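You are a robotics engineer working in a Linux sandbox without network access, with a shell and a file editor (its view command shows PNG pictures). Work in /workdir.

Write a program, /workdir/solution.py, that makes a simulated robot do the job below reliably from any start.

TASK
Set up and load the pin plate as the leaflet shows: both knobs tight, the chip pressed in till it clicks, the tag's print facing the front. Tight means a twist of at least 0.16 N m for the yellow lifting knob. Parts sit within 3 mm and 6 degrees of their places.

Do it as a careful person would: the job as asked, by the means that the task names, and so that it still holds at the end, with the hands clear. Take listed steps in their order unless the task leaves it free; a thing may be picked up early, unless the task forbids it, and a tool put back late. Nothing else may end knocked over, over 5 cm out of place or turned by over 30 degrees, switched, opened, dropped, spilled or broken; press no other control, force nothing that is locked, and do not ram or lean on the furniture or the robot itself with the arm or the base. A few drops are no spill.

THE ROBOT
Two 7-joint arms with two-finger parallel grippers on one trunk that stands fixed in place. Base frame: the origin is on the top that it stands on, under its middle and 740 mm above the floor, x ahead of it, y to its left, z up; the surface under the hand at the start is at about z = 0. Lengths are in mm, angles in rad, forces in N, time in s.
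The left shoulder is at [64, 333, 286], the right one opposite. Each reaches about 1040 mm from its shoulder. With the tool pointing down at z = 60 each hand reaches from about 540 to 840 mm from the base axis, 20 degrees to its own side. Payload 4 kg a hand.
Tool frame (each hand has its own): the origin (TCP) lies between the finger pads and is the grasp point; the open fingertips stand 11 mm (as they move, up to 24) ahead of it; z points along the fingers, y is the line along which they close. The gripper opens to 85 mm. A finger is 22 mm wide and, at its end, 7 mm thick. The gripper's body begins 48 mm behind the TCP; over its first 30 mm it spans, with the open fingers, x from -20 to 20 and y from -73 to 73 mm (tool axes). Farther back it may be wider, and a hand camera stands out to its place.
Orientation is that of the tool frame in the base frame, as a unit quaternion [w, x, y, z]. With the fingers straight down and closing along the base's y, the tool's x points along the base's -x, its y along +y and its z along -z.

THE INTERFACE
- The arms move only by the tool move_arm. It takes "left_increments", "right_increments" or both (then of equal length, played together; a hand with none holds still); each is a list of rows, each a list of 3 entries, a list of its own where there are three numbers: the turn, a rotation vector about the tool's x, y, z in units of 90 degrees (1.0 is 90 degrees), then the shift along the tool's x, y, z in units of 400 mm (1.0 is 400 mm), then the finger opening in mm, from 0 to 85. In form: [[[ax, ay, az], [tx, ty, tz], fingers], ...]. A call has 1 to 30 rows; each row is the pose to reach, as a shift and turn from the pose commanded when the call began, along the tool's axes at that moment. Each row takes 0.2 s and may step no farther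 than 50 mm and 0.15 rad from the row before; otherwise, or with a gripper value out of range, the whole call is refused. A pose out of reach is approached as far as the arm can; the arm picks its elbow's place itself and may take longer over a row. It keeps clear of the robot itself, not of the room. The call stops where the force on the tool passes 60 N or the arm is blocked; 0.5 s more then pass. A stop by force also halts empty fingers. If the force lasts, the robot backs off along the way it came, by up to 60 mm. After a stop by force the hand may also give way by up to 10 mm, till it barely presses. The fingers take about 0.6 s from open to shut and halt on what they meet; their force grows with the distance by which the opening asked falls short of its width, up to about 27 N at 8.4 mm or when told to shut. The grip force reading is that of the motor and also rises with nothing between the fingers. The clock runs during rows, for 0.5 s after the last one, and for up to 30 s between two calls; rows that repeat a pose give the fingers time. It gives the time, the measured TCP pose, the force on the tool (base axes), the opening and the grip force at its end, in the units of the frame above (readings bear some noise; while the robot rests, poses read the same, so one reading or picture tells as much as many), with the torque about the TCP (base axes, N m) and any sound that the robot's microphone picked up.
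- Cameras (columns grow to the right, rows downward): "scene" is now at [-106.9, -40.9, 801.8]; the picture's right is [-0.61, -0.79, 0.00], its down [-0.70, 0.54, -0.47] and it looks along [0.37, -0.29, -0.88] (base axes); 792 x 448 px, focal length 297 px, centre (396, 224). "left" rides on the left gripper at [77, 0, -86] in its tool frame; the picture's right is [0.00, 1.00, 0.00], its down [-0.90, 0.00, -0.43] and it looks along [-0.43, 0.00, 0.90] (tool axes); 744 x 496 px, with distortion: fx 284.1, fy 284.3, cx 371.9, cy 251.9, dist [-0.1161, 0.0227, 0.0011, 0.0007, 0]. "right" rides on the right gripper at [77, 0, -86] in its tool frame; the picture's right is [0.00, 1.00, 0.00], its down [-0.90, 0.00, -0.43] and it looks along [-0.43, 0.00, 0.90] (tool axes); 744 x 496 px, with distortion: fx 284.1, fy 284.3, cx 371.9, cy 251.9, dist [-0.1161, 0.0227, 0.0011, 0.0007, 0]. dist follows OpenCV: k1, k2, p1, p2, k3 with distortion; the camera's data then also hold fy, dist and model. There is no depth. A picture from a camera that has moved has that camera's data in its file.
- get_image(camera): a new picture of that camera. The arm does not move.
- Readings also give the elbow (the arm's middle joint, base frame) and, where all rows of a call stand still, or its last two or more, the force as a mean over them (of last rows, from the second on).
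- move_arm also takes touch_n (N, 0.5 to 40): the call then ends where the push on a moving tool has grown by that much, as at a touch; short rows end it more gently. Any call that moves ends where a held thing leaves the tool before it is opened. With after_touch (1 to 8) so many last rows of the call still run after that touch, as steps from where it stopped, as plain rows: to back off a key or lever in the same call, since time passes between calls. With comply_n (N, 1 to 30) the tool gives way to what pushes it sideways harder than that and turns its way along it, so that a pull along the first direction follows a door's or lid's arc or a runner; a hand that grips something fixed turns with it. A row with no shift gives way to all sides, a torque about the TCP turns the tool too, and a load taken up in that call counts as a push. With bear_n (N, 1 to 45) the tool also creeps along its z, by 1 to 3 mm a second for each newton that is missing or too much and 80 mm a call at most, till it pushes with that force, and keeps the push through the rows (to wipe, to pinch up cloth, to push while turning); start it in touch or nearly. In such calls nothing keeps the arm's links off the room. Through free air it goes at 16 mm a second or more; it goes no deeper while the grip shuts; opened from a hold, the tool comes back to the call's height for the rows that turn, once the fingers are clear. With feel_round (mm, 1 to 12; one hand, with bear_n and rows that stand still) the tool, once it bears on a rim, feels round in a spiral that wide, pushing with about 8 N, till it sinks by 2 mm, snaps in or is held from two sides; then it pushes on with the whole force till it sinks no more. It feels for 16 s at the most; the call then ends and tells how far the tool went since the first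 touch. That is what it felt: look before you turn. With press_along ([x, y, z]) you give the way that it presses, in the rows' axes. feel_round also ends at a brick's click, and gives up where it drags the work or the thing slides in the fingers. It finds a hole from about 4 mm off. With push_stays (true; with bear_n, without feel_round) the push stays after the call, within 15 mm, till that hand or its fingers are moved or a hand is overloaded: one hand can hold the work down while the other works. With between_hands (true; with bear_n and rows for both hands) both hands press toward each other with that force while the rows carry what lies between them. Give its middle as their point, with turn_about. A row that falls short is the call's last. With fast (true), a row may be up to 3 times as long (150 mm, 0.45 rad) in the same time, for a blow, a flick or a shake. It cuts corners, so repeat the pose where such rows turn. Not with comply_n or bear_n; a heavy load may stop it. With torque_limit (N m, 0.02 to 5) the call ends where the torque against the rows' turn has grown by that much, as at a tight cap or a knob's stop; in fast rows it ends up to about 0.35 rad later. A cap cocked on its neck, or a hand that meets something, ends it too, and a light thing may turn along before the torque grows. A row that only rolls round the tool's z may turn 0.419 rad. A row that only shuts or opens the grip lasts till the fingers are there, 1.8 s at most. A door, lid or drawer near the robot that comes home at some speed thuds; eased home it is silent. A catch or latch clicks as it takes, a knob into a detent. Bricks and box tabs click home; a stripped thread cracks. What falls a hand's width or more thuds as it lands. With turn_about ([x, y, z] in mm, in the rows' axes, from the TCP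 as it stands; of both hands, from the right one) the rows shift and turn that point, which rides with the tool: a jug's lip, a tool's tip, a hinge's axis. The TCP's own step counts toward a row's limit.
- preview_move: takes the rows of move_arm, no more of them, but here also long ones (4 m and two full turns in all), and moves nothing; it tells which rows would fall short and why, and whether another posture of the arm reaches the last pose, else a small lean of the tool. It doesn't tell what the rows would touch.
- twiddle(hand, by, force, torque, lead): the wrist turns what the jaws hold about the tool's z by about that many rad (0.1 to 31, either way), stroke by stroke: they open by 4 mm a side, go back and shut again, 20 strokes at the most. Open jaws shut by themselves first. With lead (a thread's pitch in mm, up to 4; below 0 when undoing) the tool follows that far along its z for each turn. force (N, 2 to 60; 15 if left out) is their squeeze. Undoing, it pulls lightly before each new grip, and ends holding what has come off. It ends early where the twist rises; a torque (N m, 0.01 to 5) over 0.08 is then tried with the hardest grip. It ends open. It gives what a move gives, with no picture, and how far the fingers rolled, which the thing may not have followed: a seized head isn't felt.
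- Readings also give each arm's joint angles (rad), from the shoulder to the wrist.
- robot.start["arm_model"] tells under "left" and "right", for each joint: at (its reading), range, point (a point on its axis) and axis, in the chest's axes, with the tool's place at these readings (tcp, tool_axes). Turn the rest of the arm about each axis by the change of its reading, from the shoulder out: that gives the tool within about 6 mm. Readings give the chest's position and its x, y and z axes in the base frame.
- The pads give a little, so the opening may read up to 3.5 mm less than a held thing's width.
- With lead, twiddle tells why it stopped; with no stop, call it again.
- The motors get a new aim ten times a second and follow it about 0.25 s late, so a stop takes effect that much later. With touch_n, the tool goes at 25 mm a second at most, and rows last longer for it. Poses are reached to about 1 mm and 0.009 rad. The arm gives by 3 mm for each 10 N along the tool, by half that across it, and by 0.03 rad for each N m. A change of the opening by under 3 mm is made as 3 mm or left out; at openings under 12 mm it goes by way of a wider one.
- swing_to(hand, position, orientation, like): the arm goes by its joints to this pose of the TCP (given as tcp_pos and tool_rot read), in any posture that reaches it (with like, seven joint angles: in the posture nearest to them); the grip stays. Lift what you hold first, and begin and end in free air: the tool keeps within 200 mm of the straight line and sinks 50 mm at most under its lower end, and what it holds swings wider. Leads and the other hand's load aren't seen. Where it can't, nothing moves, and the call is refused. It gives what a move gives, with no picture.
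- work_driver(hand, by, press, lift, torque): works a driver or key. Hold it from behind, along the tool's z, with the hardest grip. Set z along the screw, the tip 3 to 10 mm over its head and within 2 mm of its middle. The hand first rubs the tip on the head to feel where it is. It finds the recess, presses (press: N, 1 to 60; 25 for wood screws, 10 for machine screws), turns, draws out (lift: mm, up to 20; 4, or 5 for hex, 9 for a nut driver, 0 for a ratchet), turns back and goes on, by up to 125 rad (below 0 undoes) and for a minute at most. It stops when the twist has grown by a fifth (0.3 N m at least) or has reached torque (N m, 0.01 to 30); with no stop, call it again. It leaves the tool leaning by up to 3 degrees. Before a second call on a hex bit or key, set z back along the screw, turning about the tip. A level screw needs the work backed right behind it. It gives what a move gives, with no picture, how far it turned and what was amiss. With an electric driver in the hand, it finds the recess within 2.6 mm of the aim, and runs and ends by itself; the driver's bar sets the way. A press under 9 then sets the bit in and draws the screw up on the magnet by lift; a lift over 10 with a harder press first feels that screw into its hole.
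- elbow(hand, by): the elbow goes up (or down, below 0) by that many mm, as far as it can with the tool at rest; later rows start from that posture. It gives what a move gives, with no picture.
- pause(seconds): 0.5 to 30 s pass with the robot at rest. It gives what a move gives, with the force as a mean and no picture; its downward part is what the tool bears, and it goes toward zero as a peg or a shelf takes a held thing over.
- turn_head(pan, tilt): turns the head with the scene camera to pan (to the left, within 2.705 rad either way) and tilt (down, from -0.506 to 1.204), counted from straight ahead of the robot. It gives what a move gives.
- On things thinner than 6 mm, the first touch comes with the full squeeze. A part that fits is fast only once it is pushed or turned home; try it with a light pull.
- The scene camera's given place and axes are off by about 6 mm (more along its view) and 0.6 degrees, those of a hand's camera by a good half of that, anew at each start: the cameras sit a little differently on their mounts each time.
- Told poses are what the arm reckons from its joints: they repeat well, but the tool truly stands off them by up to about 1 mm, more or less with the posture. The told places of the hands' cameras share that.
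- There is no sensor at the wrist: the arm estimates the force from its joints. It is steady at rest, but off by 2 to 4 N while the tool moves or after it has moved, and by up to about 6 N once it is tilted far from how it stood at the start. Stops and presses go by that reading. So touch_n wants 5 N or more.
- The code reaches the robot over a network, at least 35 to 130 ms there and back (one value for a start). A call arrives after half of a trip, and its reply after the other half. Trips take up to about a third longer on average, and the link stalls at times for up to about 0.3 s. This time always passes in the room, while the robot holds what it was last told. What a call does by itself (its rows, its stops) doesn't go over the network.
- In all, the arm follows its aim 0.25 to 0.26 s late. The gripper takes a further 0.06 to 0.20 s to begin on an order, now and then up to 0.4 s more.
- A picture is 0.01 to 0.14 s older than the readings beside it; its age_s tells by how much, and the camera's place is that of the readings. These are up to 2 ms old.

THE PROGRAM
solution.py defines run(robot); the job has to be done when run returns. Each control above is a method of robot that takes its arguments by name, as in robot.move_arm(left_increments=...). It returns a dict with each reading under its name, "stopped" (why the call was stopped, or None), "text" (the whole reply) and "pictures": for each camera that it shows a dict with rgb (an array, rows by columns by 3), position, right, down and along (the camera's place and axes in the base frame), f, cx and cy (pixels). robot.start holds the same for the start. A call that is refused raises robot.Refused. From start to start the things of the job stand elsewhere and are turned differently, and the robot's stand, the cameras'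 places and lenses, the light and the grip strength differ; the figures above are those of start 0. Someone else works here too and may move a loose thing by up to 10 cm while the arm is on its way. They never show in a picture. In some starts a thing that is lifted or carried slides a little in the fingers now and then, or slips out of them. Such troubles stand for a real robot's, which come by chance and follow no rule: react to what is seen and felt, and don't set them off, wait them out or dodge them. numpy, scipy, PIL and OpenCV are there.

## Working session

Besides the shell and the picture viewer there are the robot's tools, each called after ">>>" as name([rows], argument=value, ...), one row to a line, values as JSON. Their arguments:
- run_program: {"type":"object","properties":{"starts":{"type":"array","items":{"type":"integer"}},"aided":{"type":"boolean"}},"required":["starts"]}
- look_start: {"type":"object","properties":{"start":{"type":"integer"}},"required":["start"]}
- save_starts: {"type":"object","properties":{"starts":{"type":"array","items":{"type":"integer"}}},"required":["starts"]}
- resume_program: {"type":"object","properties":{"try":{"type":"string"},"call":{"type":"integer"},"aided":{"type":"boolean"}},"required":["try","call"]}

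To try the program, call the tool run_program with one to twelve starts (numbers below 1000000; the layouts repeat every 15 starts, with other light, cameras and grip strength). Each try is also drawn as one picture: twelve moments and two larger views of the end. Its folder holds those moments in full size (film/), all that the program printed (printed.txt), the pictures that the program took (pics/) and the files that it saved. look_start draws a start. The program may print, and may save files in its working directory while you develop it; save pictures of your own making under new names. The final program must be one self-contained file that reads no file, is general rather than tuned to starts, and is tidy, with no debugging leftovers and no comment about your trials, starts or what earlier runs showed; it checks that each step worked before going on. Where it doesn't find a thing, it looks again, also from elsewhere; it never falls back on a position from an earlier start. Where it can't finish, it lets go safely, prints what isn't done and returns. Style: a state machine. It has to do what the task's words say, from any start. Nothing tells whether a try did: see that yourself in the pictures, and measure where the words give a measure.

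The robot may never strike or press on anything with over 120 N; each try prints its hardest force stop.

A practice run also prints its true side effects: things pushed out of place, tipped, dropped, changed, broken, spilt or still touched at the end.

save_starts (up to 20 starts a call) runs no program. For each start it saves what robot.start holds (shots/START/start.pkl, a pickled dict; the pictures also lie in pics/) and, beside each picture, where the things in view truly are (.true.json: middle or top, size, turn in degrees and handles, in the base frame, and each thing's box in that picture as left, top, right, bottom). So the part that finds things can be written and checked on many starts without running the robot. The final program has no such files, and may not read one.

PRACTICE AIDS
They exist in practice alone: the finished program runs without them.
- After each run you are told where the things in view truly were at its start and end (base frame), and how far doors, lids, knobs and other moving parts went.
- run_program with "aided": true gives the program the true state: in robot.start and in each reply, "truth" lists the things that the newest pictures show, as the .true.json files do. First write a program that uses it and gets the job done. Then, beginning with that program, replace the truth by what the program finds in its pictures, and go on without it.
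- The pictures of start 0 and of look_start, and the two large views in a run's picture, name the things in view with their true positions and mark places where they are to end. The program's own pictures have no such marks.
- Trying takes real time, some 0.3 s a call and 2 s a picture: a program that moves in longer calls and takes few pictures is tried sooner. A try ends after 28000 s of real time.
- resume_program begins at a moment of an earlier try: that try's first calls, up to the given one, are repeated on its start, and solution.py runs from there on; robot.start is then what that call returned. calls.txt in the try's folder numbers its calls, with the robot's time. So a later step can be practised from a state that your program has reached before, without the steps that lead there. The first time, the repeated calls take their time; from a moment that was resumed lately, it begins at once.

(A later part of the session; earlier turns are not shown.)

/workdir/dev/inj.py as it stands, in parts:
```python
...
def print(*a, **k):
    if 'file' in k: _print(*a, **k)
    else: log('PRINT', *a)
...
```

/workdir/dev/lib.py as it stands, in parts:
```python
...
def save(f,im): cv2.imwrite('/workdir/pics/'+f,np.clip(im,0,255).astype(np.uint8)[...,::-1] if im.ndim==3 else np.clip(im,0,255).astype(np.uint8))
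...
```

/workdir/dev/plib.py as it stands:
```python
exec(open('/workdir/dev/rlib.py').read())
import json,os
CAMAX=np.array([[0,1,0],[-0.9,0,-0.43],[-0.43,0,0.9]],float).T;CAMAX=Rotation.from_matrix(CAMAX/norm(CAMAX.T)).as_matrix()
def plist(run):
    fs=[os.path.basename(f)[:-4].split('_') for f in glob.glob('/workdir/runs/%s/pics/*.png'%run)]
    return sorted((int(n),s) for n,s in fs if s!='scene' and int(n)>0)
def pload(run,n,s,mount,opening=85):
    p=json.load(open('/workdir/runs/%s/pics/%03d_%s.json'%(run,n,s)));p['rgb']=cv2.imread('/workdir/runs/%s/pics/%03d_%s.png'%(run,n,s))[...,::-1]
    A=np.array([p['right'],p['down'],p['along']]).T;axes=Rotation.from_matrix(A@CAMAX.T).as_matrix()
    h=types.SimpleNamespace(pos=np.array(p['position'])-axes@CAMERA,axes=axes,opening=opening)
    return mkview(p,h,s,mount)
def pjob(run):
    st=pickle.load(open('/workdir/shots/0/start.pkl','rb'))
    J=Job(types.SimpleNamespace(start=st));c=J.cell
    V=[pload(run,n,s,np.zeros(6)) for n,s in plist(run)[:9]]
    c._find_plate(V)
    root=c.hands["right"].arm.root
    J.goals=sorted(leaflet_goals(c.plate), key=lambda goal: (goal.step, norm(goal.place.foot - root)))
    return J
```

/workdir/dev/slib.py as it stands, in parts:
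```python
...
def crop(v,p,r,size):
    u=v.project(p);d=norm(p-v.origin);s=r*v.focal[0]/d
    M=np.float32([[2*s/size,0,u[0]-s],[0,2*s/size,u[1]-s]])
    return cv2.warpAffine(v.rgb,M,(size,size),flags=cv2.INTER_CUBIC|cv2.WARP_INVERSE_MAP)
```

>>> run_program(starts=[142,143,144,145,146,147,148,149,150,151,152,153])

```text
start 142: the program ran to its end; ended at 2054 s after 872 calls; force stops 0; side effects: none; picture: runs/047_start142/film.png
truly, at the start (base frame, mm): nest pin middle [286.0, -668.0, 25.0], turned 90.0 degrees; nest pin middle [286.0, -632.0, 25.0], turned 90.0 degrees; nest pin middle [250.0, -668.0, 25.0], turned 90.0 degrees; nest pin middle [297.0, -197.0, 6.0], turned 177.0 degrees; nest pin middle [286.0, -112.0, 25.0], turned 90.0 degrees; nest pin middle [250.0, -148.0, 25.0], turned 90.0 degrees; nest pin middle [250.0, -632.0, 25.0], turned 90.0 degrees; nest pin middle [214.0, -668.0, 25.0], turned 90.0 degrees; nest pin middle [214.0, -632.0, 25.0], turned 90.0 degrees; nest pin middle [250.0, -112.0, 25.0], turned 90.0 degrees; nest pin middle [214.0, -148.0, 25.0], turned 90.0 degrees; nest pin middle [214.0, -112.0, 25.0], turned 90.0 degrees; brass billet middle [338.0, -772.0, 30.0], turned -149.0 degrees; aluminium billet middle [83.0, -237.0, 30.0], turned 19.0 degrees; aluminium billet middle [146.0, -812.0, 30.0], turned 19.0 degrees; brass billet middle [344.0, -230.0, 30.0], turned 98.0 degrees
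truly, at the end (base frame, mm): nest pin middle [257.0, -422.0, 29.0], turned 105.0 degrees; nest pin middle [275.0, -338.0, 29.0], turned 164.0 degrees; nest pin middle [257.0, -461.0, 29.0], turned 75.0 degrees; nest pin middle [132.0, -338.0, 29.0], turned 45.0 degrees; nest pin middle [165.0, -318.0, 29.0], turned 120.0 degrees; nest pin middle [232.0, -313.0, 29.0], turned 101.0 degrees; nest pin middle [224.0, -442.0, 29.0], turned 105.0 degrees; nest pin middle [183.0, -442.0, 29.0], turned 60.0 degrees; nest pin middle [140.0, -467.0, 29.0], turned 91.0 degrees; nest pin middle [231.0, -363.0, 29.0], turned 135.0 degrees; nest pin middle [165.0, -358.0, 29.0], turned 75.0 degrees; nest pin middle [140.0, -417.0, 29.0], turned -75.0 degrees; brass billet middle [338.0, -772.0, 30.0], turned -149.0 degrees; aluminium billet middle [83.0, -237.0, 30.0], turned 19.0 degrees; aluminium billet middle [146.0, -812.0, 30.0], turned 19.0 degrees; brass billet middle [344.0, -230.0, 30.0], turned 98.0 degrees
lift: the left arm fell short: stopped in row 1 (left hand): the held thing left the tool; the commanded pose is now the measured one
A knob is tight: it holds against 0.48 N m.
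carry: the right arm did not arrive: stopped (right hand): the held thing left the tool; the commanded pose is now the measured one
choose: no knob is in sight and in reach
choose: no knob is in sight and in reach
choose: no knob is in sight and in reach
choose: no knob is in sight and in reach
choose: no knob is in sight and in reach
choose: no knob is in sight and in reach
choose: no knob is in sight and in reach
Not done: the knob at (0, -130) on the plate.
Not done: the brass billet at (-46, 52) on the plate.
Not done: the aluminium billet at (-46, -52) on the plate.
Not done: the aluminium billet at (46, 52) on the plate.
Not done: the brass billet at (46, -52) on the plate.

start 143: the program ran to its end; ended at 1476 s after 831 calls; force stops 0; side effects: none; picture: runs/047_start143/film.png
truly, at the start (base frame, mm): nest pin middle [286.0, -768.0, 25.0], turned 90.0 degrees; nest pin middle [286.0, -732.0, 25.0], turned 90.0 degrees; nest pin middle [250.0, -768.0, 25.0], turned 90.0 degrees; nest pin middle [286.0, -248.0, 25.0], turned 90.0 degrees; nest pin middle [286.0, -212.0, 25.0], turned 90.0 degrees; nest pin middle [250.0, -248.0, 25.0], turned 90.0 degrees; nest pin middle [250.0, -732.0, 25.0], turned 90.0 degrees; nest pin middle [214.0, -768.0, 25.0], turned 90.0 degrees; nest pin middle [214.0, -732.0, 25.0], turned 90.0 degrees; nest pin middle [250.0, -212.0, 25.0], turned 90.0 degrees; nest pin middle [214.0, -248.0, 25.0], turned 90.0 degrees; nest pin middle [214.0, -212.0, 25.0], turned 90.0 degrees; brass billet middle [175.0, -835.0, 30.0], turned -33.0 degrees; aluminium billet middle [152.0, -130.0, 30.0], turned -4.0 degrees; aluminium billet middle [113.0, -692.0, 30.0], turned 136.0 degrees; brass billet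 middle [53.0, -424.0, 30.0], turned -47.0 degrees
truly, at the end (base frame, mm): nest pin middle [166.0, -418.0, 29.0], turned 60.0 degrees; nest pin middle [131.0, -438.0, 29.0], turned 30.0 degrees; nest pin middle [232.0, -413.0, 29.0], turned 78.0 degrees; nest pin middle [275.0, -438.0, 29.0], turned 75.0 degrees; nest pin middle [183.0, -542.0, 29.0], turned -1.0 degrees; nest pin middle [139.0, -567.0, 29.0], turned 1.0 degrees; nest pin middle [165.0, -458.0, 29.0], turned 12.0 degrees; nest pin middle [231.0, -463.0, 29.0], turned 64.0 degrees; nest pin middle [139.0, -517.0, 29.0], turned 89.0 degrees; nest pin middle [222.0, -542.0, 29.0], turned 97.0 degrees; nest pin middle [257.0, -561.0, 29.0], turned -15.0 degrees; nest pin middle [257.0, -522.0, 29.0], turned 44.0 degrees; brass billet middle [153.0, -436.0, 50.0], turned -58.0 degrees; aluminium billet middle [154.0, -541.0, 50.0], turned -79.0 degrees; aluminium billet middle [246.0, -438.0, 50.0], turned -180.0 degrees; brass billet middle [245.0, -542.0, 50.0], turned -91.0 degrees
A knob is tight: it holds against 0.70 N m.
thread: the knob has not caught its thread
thread: the knob has not caught its thread
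A knob is tight: it holds against 0.51 N m.
lift: the right arm fell short: stopped in row 3 (right hand): the held thing left the tool; the commanded pose is now the measured one
The pin plate is set up and loaded.

start 144: the program ran to its end; ended at 1648 s after 864 calls; force stops 0; side effects: none; picture: runs/047_start144/film.png
truly, at the start (base frame, mm): nest pin middle [286.0, -768.0, 25.0], turned 90.0 degrees; nest pin middle [273.0, -686.0, 6.0], turned 5.0 degrees; nest pin middle [250.0, -768.0, 25.0], turned 90.0 degrees; nest pin middle [286.0, -248.0, 25.0], turned 90.0 degrees; nest pin middle [286.0, -212.0, 25.0], turned 90.0 degrees; nest pin middle [250.0, -248.0, 25.0], turned 90.0 degrees; nest pin middle [250.0, -732.0, 25.0], turned 90.0 degrees; nest pin middle [214.0, -768.0, 25.0], turned 90.0 degrees; nest pin middle [214.0, -732.0, 25.0], turned 90.0 degrees; nest pin middle [250.0, -212.0, 25.0], turned 90.0 degrees; nest pin middle [214.0, -248.0, 25.0], turned 90.0 degrees; nest pin middle [214.0, -212.0, 25.0], turned 90.0 degrees; brass billet middle [126.0, -668.0, 30.0], turned -34.0 degrees; aluminium billet middle [179.0, -91.0, 30.0], turned -88.0 degrees; aluminium billet middle [51.0, -595.0, 30.0], turned -115.0 degrees; brass billet middle [85.0, -518.0, 30.0], turned -42.0 degrees
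truly, at the end (base frame, mm): nest pin middle [131.0, -438.0, 29.0], turned -49.0 degrees; nest pin middle [139.0, -567.0, 29.0], turned 90.0 degrees; nest pin middle [165.0, -458.0, 29.0], turned 135.0 degrees; nest pin middle [165.0, -418.0, 29.0], turned 90.0 degrees; nest pin middle [223.0, -542.0, 29.0], turned -15.0 degrees; nest pin middle [274.0, -438.0, 29.0], turned 135.0 degrees; nest pin middle [182.0, -542.0, 29.0], turned 63.0 degrees; nest pin middle [232.0, -463.0, 29.0], turned 104.0 degrees; nest pin middle [258.0, -522.0, 29.0], turned 25.0 degrees; nest pin middle [231.0, -413.0, 29.0], turned 135.0 degrees; nest pin middle [257.0, -562.0, 29.0], turned 0.0 degrees; brass billet middle [153.0, -437.0, 50.0], turned -4.0 degrees; aluminium billet middle [153.0, -543.0, 50.0], turned -162.0 degrees; aluminium billet middle [245.0, -438.0, 50.0], turned -129.0 degrees; brass billet middle [245.0, -542.0, 50.0], turned -56.0 degrees; green order tag middle [132.0, -612.0, 31.0], turned 90.0 degrees
carry: the right arm did not arrive: stopped (right hand): the held thing left the tool; the commanded pose is now the measured one
carry: the right arm did not arrive: stopped (right hand): the held thing left the tool; the commanded pose is now the measured one
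fetch: the pin is not where it was
A knob is tight: it holds against 0.33 N m.
A knob is tight: it holds against 0.40 N m.
The pin plate is set up and loaded.

start 145: the program ran to its end; ended at 1203 s after 681 calls; force stops 0; side effects: none; picture: runs/047_start145/film.png
truly, at the start (base frame, mm): nest pin middle [286.0, -668.0, 25.0], turned 90.0 degrees; nest pin middle [286.0, -632.0, 25.0], turned 90.0 degrees; nest pin middle [250.0, -668.0, 25.0], turned 90.0 degrees; nest pin middle [250.0, -632.0, 25.0], turned 90.0 degrees; nest pin middle [214.0, -668.0, 25.0], turned 90.0 degrees; nest pin middle [214.0, -632.0, 25.0], turned 90.0 degrees; brass billet middle [240.0, -770.0, 30.0], turned 57.0 degrees; aluminium billet middle [152.0, 74.0, 30.0], turned 45.0 degrees; aluminium billet middle [65.0, -418.0, 30.0], turned -79.0 degrees; brass billet middle [328.0, -21.0, 30.0], turned -21.0 degrees; green order tag middle [170.0, -650.0, 27.0], turned 90.0 degrees; yellow lifting knob middle [44.0, -617.0, 15.0], turned 82.0 degrees; yellow lifting knob middle [135.0, -214.0, 15.0], turned 28.0 degrees; blue data chip middle [172.0, -130.0, 26.0], turned 90.0 degrees; blue soft jaw middle [300.0, 239.0, 17.0], turned -90.0 degrees
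truly, at the end (base frame, mm): nest pin middle [165.0, -318.0, 29.0], turned 61.0 degrees; nest pin middle [131.0, -338.0, 29.0], turned 60.0 degrees; nest pin middle [140.0, -417.0, 29.0], turned 46.0 degrees; nest pin middle [275.0, -338.0, 29.0], turned 105.0 degrees; nest pin middle [223.0, -442.0, 29.0], turned 75.0 degrees; nest pin middle [231.0, -313.0, 29.0], turned 90.0 degrees; nest pin middle [165.0, -358.0, 29.0], turned 16.0 degrees; nest pin middle [140.0, -467.0, 29.0], turned 120.0 degrees; nest pin middle [183.0, -442.0, 29.0], turned 60.0 degrees; nest pin middle [232.0, -363.0, 29.0], turned 135.0 degrees; nest pin middle [257.0, -462.0, 29.0], turned 17.0 degrees; brass billet middle [246.0, -441.0, 50.0], turned 87.0 degrees; aluminium billet middle [246.0, -337.0, 50.0], turned 105.0 degrees; aluminium billet middle [153.0, -442.0, 50.0], turned -49.0 degrees; brass billet middle [154.0, -338.0, 50.0], turned -6.0 degrees; green order tag middle [132.0, -512.0, 31.0], turned 90.0 degrees
A knob is tight: it holds against 0.34 N m.
A knob is tight: it holds against 0.34 N m.
The pin plate is set up and loaded.

start 146: the program ran to its end; ended at 1209 s after 691 calls; force stops 0; side effects: none; picture: runs/047_start146/film.png
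truly, at the start (base frame, mm): nest pin middle [286.0, -668.0, 25.0], turned 90.0 degrees; nest pin middle [286.0, -632.0, 25.0], turned 90.0 degrees; nest pin middle [250.0, -668.0, 25.0], turned 90.0 degrees; nest pin middle [286.0, -148.0, 25.0], turned 90.0 degrees; nest pin middle [286.0, -112.0, 25.0], turned 90.0 degrees; nest pin middle [250.0, -148.0, 25.0], turned 90.0 degrees; nest pin middle [250.0, -632.0, 25.0], turned 90.0 degrees; nest pin middle [214.0, -668.0, 25.0], turned 90.0 degrees; nest pin middle [214.0, -632.0, 25.0], turned 90.0 degrees; nest pin middle [250.0, -112.0, 25.0], turned 90.0 degrees; nest pin middle [214.0, -148.0, 25.0], turned 90.0 degrees; nest pin middle [214.0, -112.0, 25.0], turned 90.0 degrees; brass billet middle [161.0, -847.0, 30.0], turned 59.0 degrees; aluminium billet middle [298.0, 11.0, 30.0], turned 159.0 degrees; aluminium billet middle [61.0, -422.0, 30.0], turned 180.0 degrees; brass billet middle [332.0, -71.0, 30.0], turned 14.0 degrees
truly, at the end (base frame, mm): nest pin middle [165.0, -318.0, 29.0], turned 60.0 degrees; nest pin middle [131.0, -338.0, 29.0], turned 60.0 degrees; nest pin middle [139.0, -417.0, 29.0], turned 60.0 degrees; nest pin middle [223.0, -442.0, 29.0], turned 90.0 degrees; nest pin middle [257.0, -422.0, 29.0], turned 120.0 degrees; nest pin middle [231.0, -313.0, 29.0], turned 90.0 degrees; nest pin middle [165.0, -358.0, 29.0], turned 15.0 degrees; nest pin middle [183.0, -442.0, 29.0], turned 60.0 degrees; nest pin middle [140.0, -467.0, 29.0], turned 60.0 degrees; nest pin middle [232.0, -363.0, 29.0], turned 135.0 degrees; nest pin middle [274.0, -338.0, 29.0], turned 105.0 degrees; nest pin middle [257.0, -462.0, 29.0], turned 15.0 degrees; brass billet middle [245.0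, -441.0, 50.0], turned 104.0 degrees; aluminium billet middle [246.0, -338.0, 50.0], turned 174.0 degrees; aluminium billet middle [152.0, -441.0, 50.0], turned -159.0 degrees; brass billet middle [154.0, -339.0, 50.0], turned 14.0 degrees
A knob is tight: it holds against 0.57 N m.
A knob is tight: it holds against 0.71 N m.
The pin plate is set up and loaded.

start 147: the program ran to its end; ended at 1612 s after 897 calls; force stops 0; side effects: none; picture: runs/047_start147/film.png
truly, at the start (base frame, mm): nest pin middle [286.0, -668.0, 25.0], turned 90.0 degrees; nest pin middle [286.0, -632.0, 25.0], turned 90.0 degrees; nest pin middle [250.0, -668.0, 25.0], turned 90.0 degrees; nest pin middle [286.0, -148.0, 25.0], turned 90.0 degrees; nest pin middle [286.0, -112.0, 25.0], turned 90.0 degrees; nest pin middle [250.0, -148.0, 25.0], turned 90.0 degrees; nest pin middle [250.0, -632.0, 25.0], turned 90.0 degrees; nest pin middle [214.0, -668.0, 25.0], turned 90.0 degrees; nest pin middle [214.0, -632.0, 25.0], turned 90.0 degrees; nest pin middle [250.0, -112.0, 25.0], turned 90.0 degrees; nest pin middle [214.0, -148.0, 25.0], turned 90.0 degrees; nest pin middle [214.0, -112.0, 25.0], turned 90.0 degrees; brass billet middle [313.0, -446.0, 30.0], turned 134.0 degrees; aluminium billet middle [19.0, -201.0, 30.0], turned 104.0 degrees; aluminium billet middle [111.0, -781.0, 30.0], turned 96.0 degrees; brass billet middle [90.0, 72.0, 30.0], turned -115.0 degrees
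truly, at the end (base frame, mm): nest pin middle [165.0, -318.0, 29.0], turned 61.0 degrees; nest pin middle [131.0, -338.0, 29.0], turned 57.0 degrees; nest pin middle [140.0, -417.0, 29.0], turned 45.0 degrees; nest pin middle [275.0, -338.0, 29.0], turned 105.0 degrees; nest pin middle [223.0, -442.0, 29.0], turned 90.0 degrees; nest pin middle [231.0, -313.0, 29.0], turned 90.0 degrees; nest pin middle [166.0, -358.0, 29.0], turned -3.0 degrees; nest pin middle [139.0, -467.0, 29.0], turned 105.0 degrees; nest pin middle [182.0, -442.0, 29.0], turned -155.0 degrees; nest pin middle [232.0, -363.0, 29.0], turned 135.0 degrees; nest pin middle [257.0, -422.0, 29.0], turned 90.0 degrees; nest pin middle [257.0, -461.0, 29.0], turned 45.0 degrees; brass billet middle [153.0, -338.0, 50.0], turned 89.0 degrees; aluminium billet middle [246.0, -337.0, 50.0], turned 137.0 degrees; aluminium billet middle [153.0, -441.0, 50.0], turned -174.0 degrees; brass billet middle [245.0, -442.0, 50.0], turned -66.0 degrees
lift: the right arm fell short: stopped in row 3 (right hand): the held thing left the tool; the commanded pose is now the measured one
seat: the right arm fell short: stopped in row 8 (right hand): the held thing left the tool; the commanded pose is now the measured one
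A knob is tight: it holds against 0.34 N m.
A knob is tight: it holds against 0.64 N m.
carry: the left arm did not arrive: stopped (left hand): the held thing left the tool; the commanded pose is now the measured one
The pin plate is set up and loaded.

start 148: the program ran to its end; ended at 1250 s after 729 calls; force stops 0; side effects: none; picture: runs/047_start148/film.png
truly, at the start (base frame, mm): nest pin middle [286.0, -668.0, 25.0], turned 90.0 degrees; nest pin middle [286.0, -632.0, 25.0], turned 90.0 degrees; nest pin middle [250.0, -668.0, 25.0], turned 90.0 degrees; nest pin middle [286.0, -148.0, 25.0], turned 90.0 degrees; nest pin middle [286.0, -112.0, 25.0], turned 90.0 degrees; nest pin middle [250.0, -148.0, 25.0], turned 90.0 degrees; nest pin middle [250.0, -632.0, 25.0], turned 90.0 degrees; nest pin middle [214.0, -668.0, 25.0], turned 90.0 degrees; nest pin middle [214.0, -632.0, 25.0], turned 90.0 degrees; nest pin middle [250.0, -112.0, 25.0], turned 90.0 degrees; nest pin middle [214.0, -148.0, 25.0], turned 90.0 degrees; nest pin middle [214.0, -112.0, 25.0], turned 90.0 degrees; brass billet middle [344.0, -493.0, 30.0], turned 9.0 degrees; aluminium billet middle [253.0, -5.0, 30.0], turned -113.0 degrees; aluminium billet middle [257.0, -781.0, 30.0], turned -120.0 degrees; brass billet middle [160.0, 38.0, 30.0], turned 20.0 degrees
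truly, at the end (base frame, mm): nest pin middle [165.0, -318.0, 29.0], turned 60.0 degrees; nest pin middle [131.0, -338.0, 29.0], turned 59.0 degrees; nest pin middle [140.0, -417.0, 29.0], turned 60.0 degrees; nest pin middle [275.0, -338.0, 29.0], turned 105.0 degrees; nest pin middle [223.0, -442.0, 29.0], turned 90.0 degrees; nest pin middle [232.0, -313.0, 29.0], turned 90.0 degrees; nest pin middle [166.0, -358.0, 29.0], turned 30.0 degrees; nest pin middle [183.0, -442.0, 29.0], turned 60.0 degrees; nest pin middle [139.0, -467.0, 29.0], turned 60.0 degrees; nest pin middle [232.0, -363.0, 29.0], turned 135.0 degrees; nest pin middle [258.0, -462.0, 29.0], turned 31.0 degrees; nest pin middle [257.0, -422.0, 29.0], turned 103.0 degrees; brass billet middle [247.0, -443.0, 50.0], turned 9.0 degrees; aluminium billet middle [246.0, -338.0, 50.0], turned -135.0 degrees; aluminium billet middle [155.0, -442.0, 50.0], turned -45.0 degrees; brass billet middle [154.0, -338.0, 50.0], turned 65.0 degrees
A knob is tight: it holds against 0.35 N m.
A knob is tight: it holds against 0.48 N m.
fetch: the aluminium billet is not where it was
The pin plate is set up and loaded.

start 149: the program ran to its end; ended at 1684 s after 903 calls; force stops 0; side effects: none; picture: runs/047_start149/film.png
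truly, at the start (base frame, mm): nest pin middle [286.0, -668.0, 25.0], turned 90.0 degrees; nest pin middle [286.0, -632.0, 25.0], turned 90.0 degrees; nest pin middle [250.0, -668.0, 25.0], turned 90.0 degrees; nest pin middle [286.0, -148.0, 25.0], turned 90.0 degrees; nest pin middle [286.0, -112.0, 25.0], turned 90.0 degrees; nest pin middle [250.0, -148.0, 25.0], turned 90.0 degrees; nest pin middle [250.0, -632.0, 25.0], turned 90.0 degrees; nest pin middle [214.0, -668.0, 25.0], turned 90.0 degrees; nest pin middle [214.0, -632.0, 25.0], turned 90.0 degrees; nest pin middle [250.0, -112.0, 25.0], turned 90.0 degrees; nest pin middle [214.0, -148.0, 25.0], turned 90.0 degrees; nest pin middle [214.0, -112.0, 25.0], turned 90.0 degrees; brass billet middle [113.0, -749.0, 30.0], turned 77.0 degrees; aluminium billet middle [355.0, -196.0, 30.0], turned 8.0 degrees; aluminium billet middle [83.0, -565.0, 30.0], turned 160.0 degrees; brass billet middle [126.0, 37.0, 30.0], turned 121.0 degrees
truly, at the end (base frame, mm): nest pin middle [139.0, -467.0, 29.0], turned 45.0 degrees; nest pin middle [131.0, -338.0, 29.0], turned 10.0 degrees; nest pin middle [166.0, -358.0, 29.0], turned 116.0 degrees; nest pin middle [166.0, -318.0, 29.0], turned 91.0 degrees; nest pin middle [139.0, -417.0, 29.0], turned 151.0 degrees; nest pin middle [274.0, -338.0, 29.0], turned 165.0 degrees; nest pin middle [257.0, -462.0, 29.0], turned 75.0 degrees; nest pin middle [223.0, -442.0, 29.0], turned 105.0 degrees; nest pin middle [183.0, -442.0, 29.0], turned 135.0 degrees; nest pin middle [231.0, -313.0, 29.0], turned 94.0 degrees; nest pin middle [232.0, -363.0, 29.0], turned 46.0 degrees; brass billet middle [245.0, -443.0, 50.0], turned 145.0 degrees; aluminium billet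 middle [246.0, -338.0, 50.0], turned 7.0 degrees; aluminium billet middle [152.0, -441.0, 50.0], turned 175.0 degrees; brass billet middle [154.0, -337.0, 50.0], turned -179.0 degrees; green order tag middle [132.0, -512.0, 31.0], turned 90.0 degrees
carry: the right arm did not arrive: stopped (right hand): the held thing left the tool; the commanded pose is now the measured one
carry: the left arm did not arrive: stopped (left hand): the held thing left the tool; the commanded pose is now the measured one
A knob is tight: it holds against 0.41 N m.
A knob is tight: it holds against 0.34 N m.
lift: the right arm fell short: stopped in row 4 (right hand): the held thing left the tool; the commanded pose is now the measured one
The pin plate is set up and loaded.

start 150: the program ran to its end; ended at 1474 s after 818 calls; force stops 0; side effects: none; picture: runs/047_start150/film.png
truly, at the start (base frame, mm): nest pin middle [286.0, -668.0, 25.0], turned 90.0 degrees; nest pin middle [286.0, -632.0, 25.0], turned 90.0 degrees; nest pin middle [250.0, -668.0, 25.0], turned 90.0 degrees; nest pin middle [286.0, -148.0, 25.0], turned 90.0 degrees; nest pin middle [286.0, -112.0, 25.0], turned 90.0 degrees; nest pin middle [250.0, -148.0, 25.0], turned 90.0 degrees; nest pin middle [250.0, -632.0, 25.0], turned 90.0 degrees; nest pin middle [214.0, -668.0, 25.0], turned 90.0 degrees; nest pin middle [214.0, -632.0, 25.0], turned 90.0 degrees; nest pin middle [250.0, -112.0, 25.0], turned 90.0 degrees; nest pin middle [214.0, -148.0, 25.0], turned 90.0 degrees; nest pin middle [214.0, -112.0, 25.0], turned 90.0 degrees; brass billet middle [343.0, -739.0, 30.0], turned 109.0 degrees; aluminium billet middle [286.0, 40.0, 30.0], turned -28.0 degrees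; aluminium billet middle [-38.0, -703.0, 30.0], turned 36.0 degrees; brass billet middle [344.0, -316.0, 30.0], turned 36.0 degrees
truly, at the end (base frame, mm): nest pin middle [165.0, -318.0, 29.0], turned 90.0 degrees; nest pin middle [131.0, -338.0, 29.0], turned 60.0 degrees; nest pin middle [139.0, -417.0, 29.0], turned 59.0 degrees; nest pin middle [275.0, -338.0, 29.0], turned 105.0 degrees; nest pin middle [223.0, -442.0, 29.0], turned 91.0 degrees; nest pin middle [231.0, -313.0, 29.0], turned 90.0 degrees; nest pin middle [165.0, -358.0, 29.0], turned 15.0 degrees; nest pin middle [183.0, -442.0, 29.0], turned 60.0 degrees; nest pin middle [140.0, -467.0, 29.0], turned 60.0 degrees; nest pin middle [232.0, -363.0, 29.0], turned 135.0 degrees; nest pin middle [257.0, -422.0, 29.0], turned 90.0 degrees; nest pin middle [257.0, -462.0, 29.0], turned 15.0 degrees; brass billet middle [245.0, -442.0, 50.0], turned 139.0 degrees; aluminium billet middle [246.0, -339.0, 50.0], turned -12.0 degrees; aluminium billet middle [152.0, -441.0, 50.0], turned 81.0 degrees; brass billet middle [153.0, -339.0, 50.0], turned 6.0 degrees
fetch: the knob is not where it was
A knob is tight: it holds against 0.53 N m.
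A knob is tight: it holds against 0.37 N m.
The pin plate is set up and loaded.

start 151: the program ran to its end; ended at 1395 s after 759 calls; force stops 0; side effects: none; picture: runs/047_start151/film.png
truly, at the start (base frame, mm): nest pin middle [286.0, -718.0, 25.0], turned 90.0 degrees; nest pin middle [286.0, -682.0, 25.0], turned 90.0 degrees; nest pin middle [250.0, -718.0, 25.0], turned 90.0 degrees; nest pin middle [286.0, -198.0, 25.0], turned 90.0 degrees; nest pin middle [286.0, -162.0, 25.0], turned 90.0 degrees; nest pin middle [250.0, -198.0, 25.0], turned 90.0 degrees; nest pin middle [250.0, -682.0, 25.0], turned 90.0 degrees; nest pin middle [214.0, -718.0, 25.0], turned 90.0 degrees; nest pin middle [214.0, -682.0, 25.0], turned 90.0 degrees; nest pin middle [250.0, -162.0, 25.0], turned 90.0 degrees; nest pin middle [214.0, -198.0, 25.0], turned 90.0 degrees; nest pin middle [214.0, -162.0, 25.0], turned 90.0 degrees; brass billet middle [196.0, -832.0, 30.0], turned 118.0 degrees; aluminium billet middle [357.0, -253.0, 30.0], turned -47.0 degrees; aluminium billet middle [1.0, -846.0, 30.0], turned -70.0 degrees; brass billet middle [44.0, -413.0, 30.0], turned 44.0 degrees
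truly, at the end (base frame, mm): nest pin middle [165.0, -368.0, 29.0], turned 78.0 degrees; nest pin middle [131.0, -388.0, 29.0], turned 31.0 degrees; nest pin middle [139.0, -467.0, 29.0], turned 31.0 degrees; nest pin middle [223.0, -492.0, 29.0], turned -31.0 degrees; nest pin middle [257.0, -472.0, 29.0], turned 59.0 degrees; nest pin middle [275.0, -388.0, 29.0], turned 150.0 degrees; nest pin middle [165.0, -408.0, 29.0], turned 16.0 degrees; nest pin middle [139.0, -517.0, 29.0], turned 75.0 degrees; nest pin middle [182.0, -492.0, 29.0], turned 103.0 degrees; nest pin middle [257.0, -512.0, 29.0], turned -30.0 degrees; nest pin middle [232.0, -363.0, 29.0], turned 105.0 degrees; nest pin middle [231.0, -413.0, 29.0], turned 150.0 degrees; brass billet middle [154.0, -388.0, 50.0], turned 88.0 degrees; aluminium billet middle [153.0, -492.0, 50.0], turned -138.0 degrees; aluminium billet middle [246.0, -388.0, 50.0], turned -98.0 degrees; brass billet middle [245.0, -492.0, 50.0], turned 149.0 degrees
A knob is tight: it holds against 0.66 N m.
A knob is tight: it holds against 0.41 N m.
fetch: the aluminium billet is not where it was
The pin plate is set up and loaded.

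start 152: the program ran to its end; ended at 1294 s after 720 calls; force stops 0; side effects: none; picture: runs/047_start152/film.png
truly, at the start (base frame, mm): nest pin middle [286.0, -668.0, 25.0], turned 90.0 degrees; nest pin middle [286.0, -632.0, 25.0], turned 90.0 degrees; nest pin middle [250.0, -668.0, 25.0], turned 90.0 degrees; nest pin middle [286.0, -148.0, 25.0], turned 90.0 degrees; nest pin middle [286.0, -112.0, 25.0], turned 90.0 degrees; nest pin middle [250.0, -148.0, 25.0], turned 90.0 degrees; nest pin middle [250.0, -632.0, 25.0], turned 90.0 degrees; nest pin middle [214.0, -668.0, 25.0], turned 90.0 degrees; nest pin middle [207.0, -594.0, 6.0], turned 5.0 degrees; nest pin middle [250.0, -112.0, 25.0], turned 90.0 degrees; nest pin middle [214.0, -148.0, 25.0], turned 90.0 degrees; nest pin middle [214.0, -112.0, 25.0], turned 90.0 degrees; brass billet middle [47.0, -774.0, 30.0], turned 32.0 degrees; aluminium billet middle [31.0, -107.0, 30.0], turned 83.0 degrees; aluminium billet middle [317.0, -537.0, 30.0], turned 56.0 degrees; brass billet middle [110.0, -203.0, 30.0], turned 72.0 degrees
truly, at the end (base frame, mm): nest pin middle [139.0, -467.0, 29.0], turned 30.0 degrees; nest pin middle [139.0, -417.0, 29.0], turned 30.0 degrees; nest pin middle [257.0, -423.0, 29.0], turned 135.0 degrees; nest pin middle [275.0, -338.0, 29.0], turned 90.0 degrees; nest pin middle [257.0, -462.0, 29.0], turned 45.0 degrees; nest pin middle [232.0, -313.0, 29.0], turned 90.0 degrees; nest pin middle [223.0, -442.0, 29.0], turned 120.0 degrees; nest pin middle [183.0, -442.0, 29.0], turned 60.0 degrees; nest pin middle [131.0, -338.0, 29.0], turned 50.0 degrees; nest pin middle [232.0, -363.0, 29.0], turned 135.0 degrees; nest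 pin middle [166.0, -319.0, 29.0], turned 90.0 degrees; nest pin middle [166.0, -358.0, 29.0], turned 120.0 degrees; brass billet middle [246.0, -443.0, 50.0], turned 91.0 degrees; aluminium billet middle [247.0, -339.0, 50.0], turned 173.0 degrees; aluminium billet middle [153.0, -441.0, 50.0], turned 86.0 degrees; brass billet middle [153.0, -340.0, 50.0], turned 103.0 degrees
release: the left arm fell short: out of reach
A knob is tight: it holds against 0.34 N m.
A knob is tight: it holds against 0.34 N m.
The pin plate is set up and loaded.

start 153: the program ran to its end; ended at 1203 s after 685 calls; force stops 0; side effects: none; picture: runs/047_start153/film.png
truly, at the start (base frame, mm): nest pin middle [286.0, -668.0, 25.0], turned 90.0 degrees; nest pin middle [286.0, -632.0, 25.0], turned 90.0 degrees; nest pin middle [250.0, -668.0, 25.0], turned 90.0 degrees; nest pin middle [286.0, -148.0, 25.0], turned 90.0 degrees; nest pin middle [286.0, -112.0, 25.0], turned 90.0 degrees; nest pin middle [250.0, -148.0, 25.0], turned 90.0 degrees; nest pin middle [250.0, -632.0, 25.0], turned 90.0 degrees; nest pin middle [214.0, -668.0, 25.0], turned 90.0 degrees; nest pin middle [214.0, -632.0, 25.0], turned 90.0 degrees; nest pin middle [250.0, -112.0, 25.0], turned 90.0 degrees; nest pin middle [214.0, -148.0, 25.0], turned 90.0 degrees; nest pin middle [214.0, -112.0, 25.0], turned 90.0 degrees; brass billet middle [4.0, -665.0, 30.0], turned -39.0 degrees; aluminium billet middle [251.0, 5.0, 30.0], turned 170.0 degrees; aluminium billet middle [142.0, -773.0, 30.0], turned 99.0 degrees; brass billet middle [76.0, -226.0, 30.0], turned -35.0 degrees
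truly, at the end (base frame, mm): nest pin middle [166.0, -319.0, 29.0], turned 60.0 degrees; nest pin middle [131.0, -338.0, 29.0], turned 60.0 degrees; nest pin middle [139.0, -417.0, 29.0], turned 59.0 degrees; nest pin middle [275.0, -338.0, 29.0], turned 105.0 degrees; nest pin middle [223.0, -442.0, 29.0], turned 90.0 degrees; nest pin middle [231.0, -313.0, 29.0], turned 90.0 degrees; nest pin middle [165.0, -358.0, 29.0], turned 15.0 degrees; nest pin middle [183.0, -442.0, 29.0], turned 60.0 degrees; nest pin middle [140.0, -467.0, 29.0], turned 60.0 degrees; nest pin middle [232.0, -363.0, 29.0], turned 135.0 degrees; nest pin middle [257.0, -461.0, 29.0], turned 45.0 degrees; nest pin middle [258.0, -422.0, 29.0], turned 120.0 degrees; brass billet middle [245.0, -442.0, 50.0], turned 6.0 degrees; aluminium billet middle [246.0, -338.0, 50.0], turned -160.0 degrees; aluminium billet middle [152.0, -442.0, 50.0], turned -171.0 degrees; brass billet middle [153.0, -340.0, 50.0], turned -50.0 degrees
A knob is tight: it holds against 0.50 N m.
A knob is tight: it holds against 0.52 N m.
The pin plate is set up and loaded.
```

View /workdir/runs/047_start142/film.png

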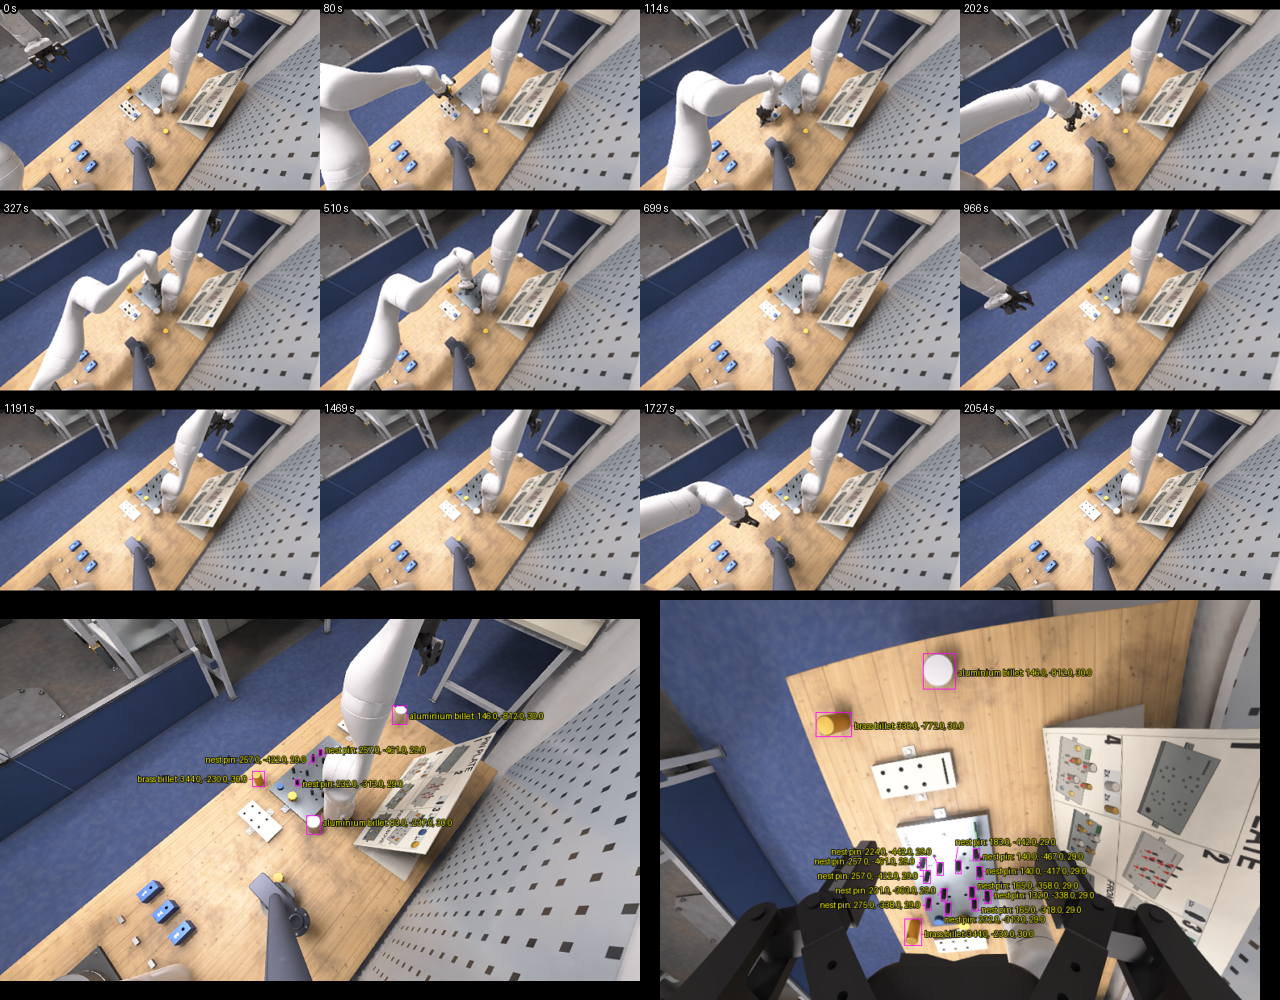

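```bash
cd /workdir && ls runs/047_start142 runs/047_start142/film; ls runs/047_start142/pics | wc -l; cat dev/tl.py; grep -n "left the tool" runs/047_start142/calls.txt | cut -c1-250
```

```text
runs/047_start142:
calls.txt
film
film.png
pics
printed.txt
solution.py

runs/047_start142/film:
00_0s.png
01_80s.png
02_114s.png
03_202s.png
04_327s.png
05_510s.png
06_699s.png
07_966s.png
08_1191s.png
09_1469s.png
10_1727s.png
11_2054s.png
452
exec(open('/workdir/dev/plib.py').read())
run=sys.argv[1];a,b=int(sys.argv[2]),int(sys.argv[3])
calls={int(l.split()[0]):l.split()[1:] for l in open('/workdir/runs/%s/calls.txt'%run)}
P=plist(run);G=[n for n in calls if calls[n][2]=='get_image'];print(len(P),len(G),len(calls))
L=dict(zip(G,P));out=[]
for n in range(a,b):
    if n not in calls: break
    c=calls[n][2]
    if n in L:
        k,s=L[n]
        p=json.load(open('/workdir/runs/%s/pics/%03d_%s.json'%(run,k,s)))
        A=np.array([p['right'],p['down'],p['along']]).T;axes=Rotation.from_matrix(A@CAMAX.T).as_matrix()
        pos=np.array(p['position'])-axes@CAMERA
        out.append('[%d/%d %s %s]'%(n,k,s[0],','.join('%.0f'%x for x in pos)) if pos[2]<170 else '.')
    else: out.append({'move_arm':'m','swing_to':'S','preview_move':'p'}.get(c,c))
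print(''.join(out))
```

```bash
cd /workdir && python3 dev/tl.py 047_start142 540 720; cat dev/plib.py | head -40; python3 - <<'E'
from PIL import Image
a=Image.open('/workdir/runs/047_start142/film/11_2054s.png');b=Image.open('/workdir/runs/047_start142/film/07_966s.png');print(a.size)
W=Image.new('RGB',(1400,700))
for i,im in enumerate((b,a)):
    W.paste(im.crop((270,220,445,395)).resize((700,700),Image.LANCZOS),(700*i,0))
W.save('/workdir/pics/z142.png')
E
```

```text
223 223 870
[540/592 l 267,-260,120]SSmS[545/598 r 91,-526,117]m[547/600 r 91,-527,64]mmmmmSSmmmSS.S.S.S.S.S.SS[573/626 r 138,-43,134]SS[576/630 r 143,-34,134]SS[579/633 r 122,-43,134]SS[582/636 r 144,-52,134]SSmS.S.S.S[593/647 l 136,-36,134]SS[596/651 l 133,-26,134]S[598/653 l 133,-59,134]SS[601/656 l 146,-39,134]SSmS.S.S.S.S.S.SS[619/675 r 195,-87,147]S[621/677 r 148,23,141]S[623/679 r 144,-48,120]SS[626/682 r 49,-26,141]SSmS.S.S.S[637/694 l 146,-0,111]SS[640/697 l 125,-60,150]S[642/699 l 118,28,150]S[644/701 l 224,-0,117]SmS.S.S.S.S.S.SS[661/719 r 88,-16,111]SS[664/722 r 115,-91,129]S[666/724 r 175,-96,131]S[668/726 r 205,-67,136]SSmSS.S.S.S[680/739 l 100,-45,153]SS[683/742 l 106,-92,126]SS[686/745 l 150,4,116]SS[689/748 l 105,-61,118]SSmS.S.S.S.S.S.SS[707/767 r 82,3,132]SS[710/770 r 100,-45,130]SS[713/773 r 169,-26,124]SSS[717/777 r 94,-33,137]SS
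exec(open('/workdir/dev/rlib.py').read())
import json,os
CAMAX=np.array([[0,1,0],[-0.9,0,-0.43],[-0.43,0,0.9]],float).T;CAMAX=Rotation.from_matrix(CAMAX/norm(CAMAX.T)).as_matrix()
def plist(run):
    fs=[os.path.basename(f)[:-4].split('_') for f in glob.glob('/workdir/runs/%s/pics/*.png'%run)]
    return sorted((int(n),s) for n,s in fs if s!='scene' and int(n)>0)
def pload(run,n,s,mount,opening=85):
    p=json.load(open('/workdir/runs/%s/pics/%03d_%s.json'%(run,n,s)));p['rgb']=cv2.imread('/workdir/runs/%s/pics/%03d_%s.png'%(run,n,s))[...,::-1]
    A=np.array([p['right'],p['down'],p['along']]).T;axes=Rotation.from_matrix(A@CAMAX.T).as_matrix()
    h=types.SimpleNamespace(pos=np.array(p['position'])-axes@CAMERA,axes=axes,opening=opening)
    return mkview(p,h,s,mount)
def pjob(run):
    st=pickle.load(open('/workdir/shots/0/start.pkl','rb'))
    J=Job(types.SimpleNamespace(start=st));c=J.cell
    V=[pload(run,n,s,np.zeros(6)) for n,s in plist(run)[:9]]
    c._find_plate(V)
    root=c.hands["right"].arm.root
    J.goals=sorted(leaflet_goals(c.plate), key=lambda goal: (goal.step, norm(goal.place.foot - root)))
    return J
(640, 400)
```

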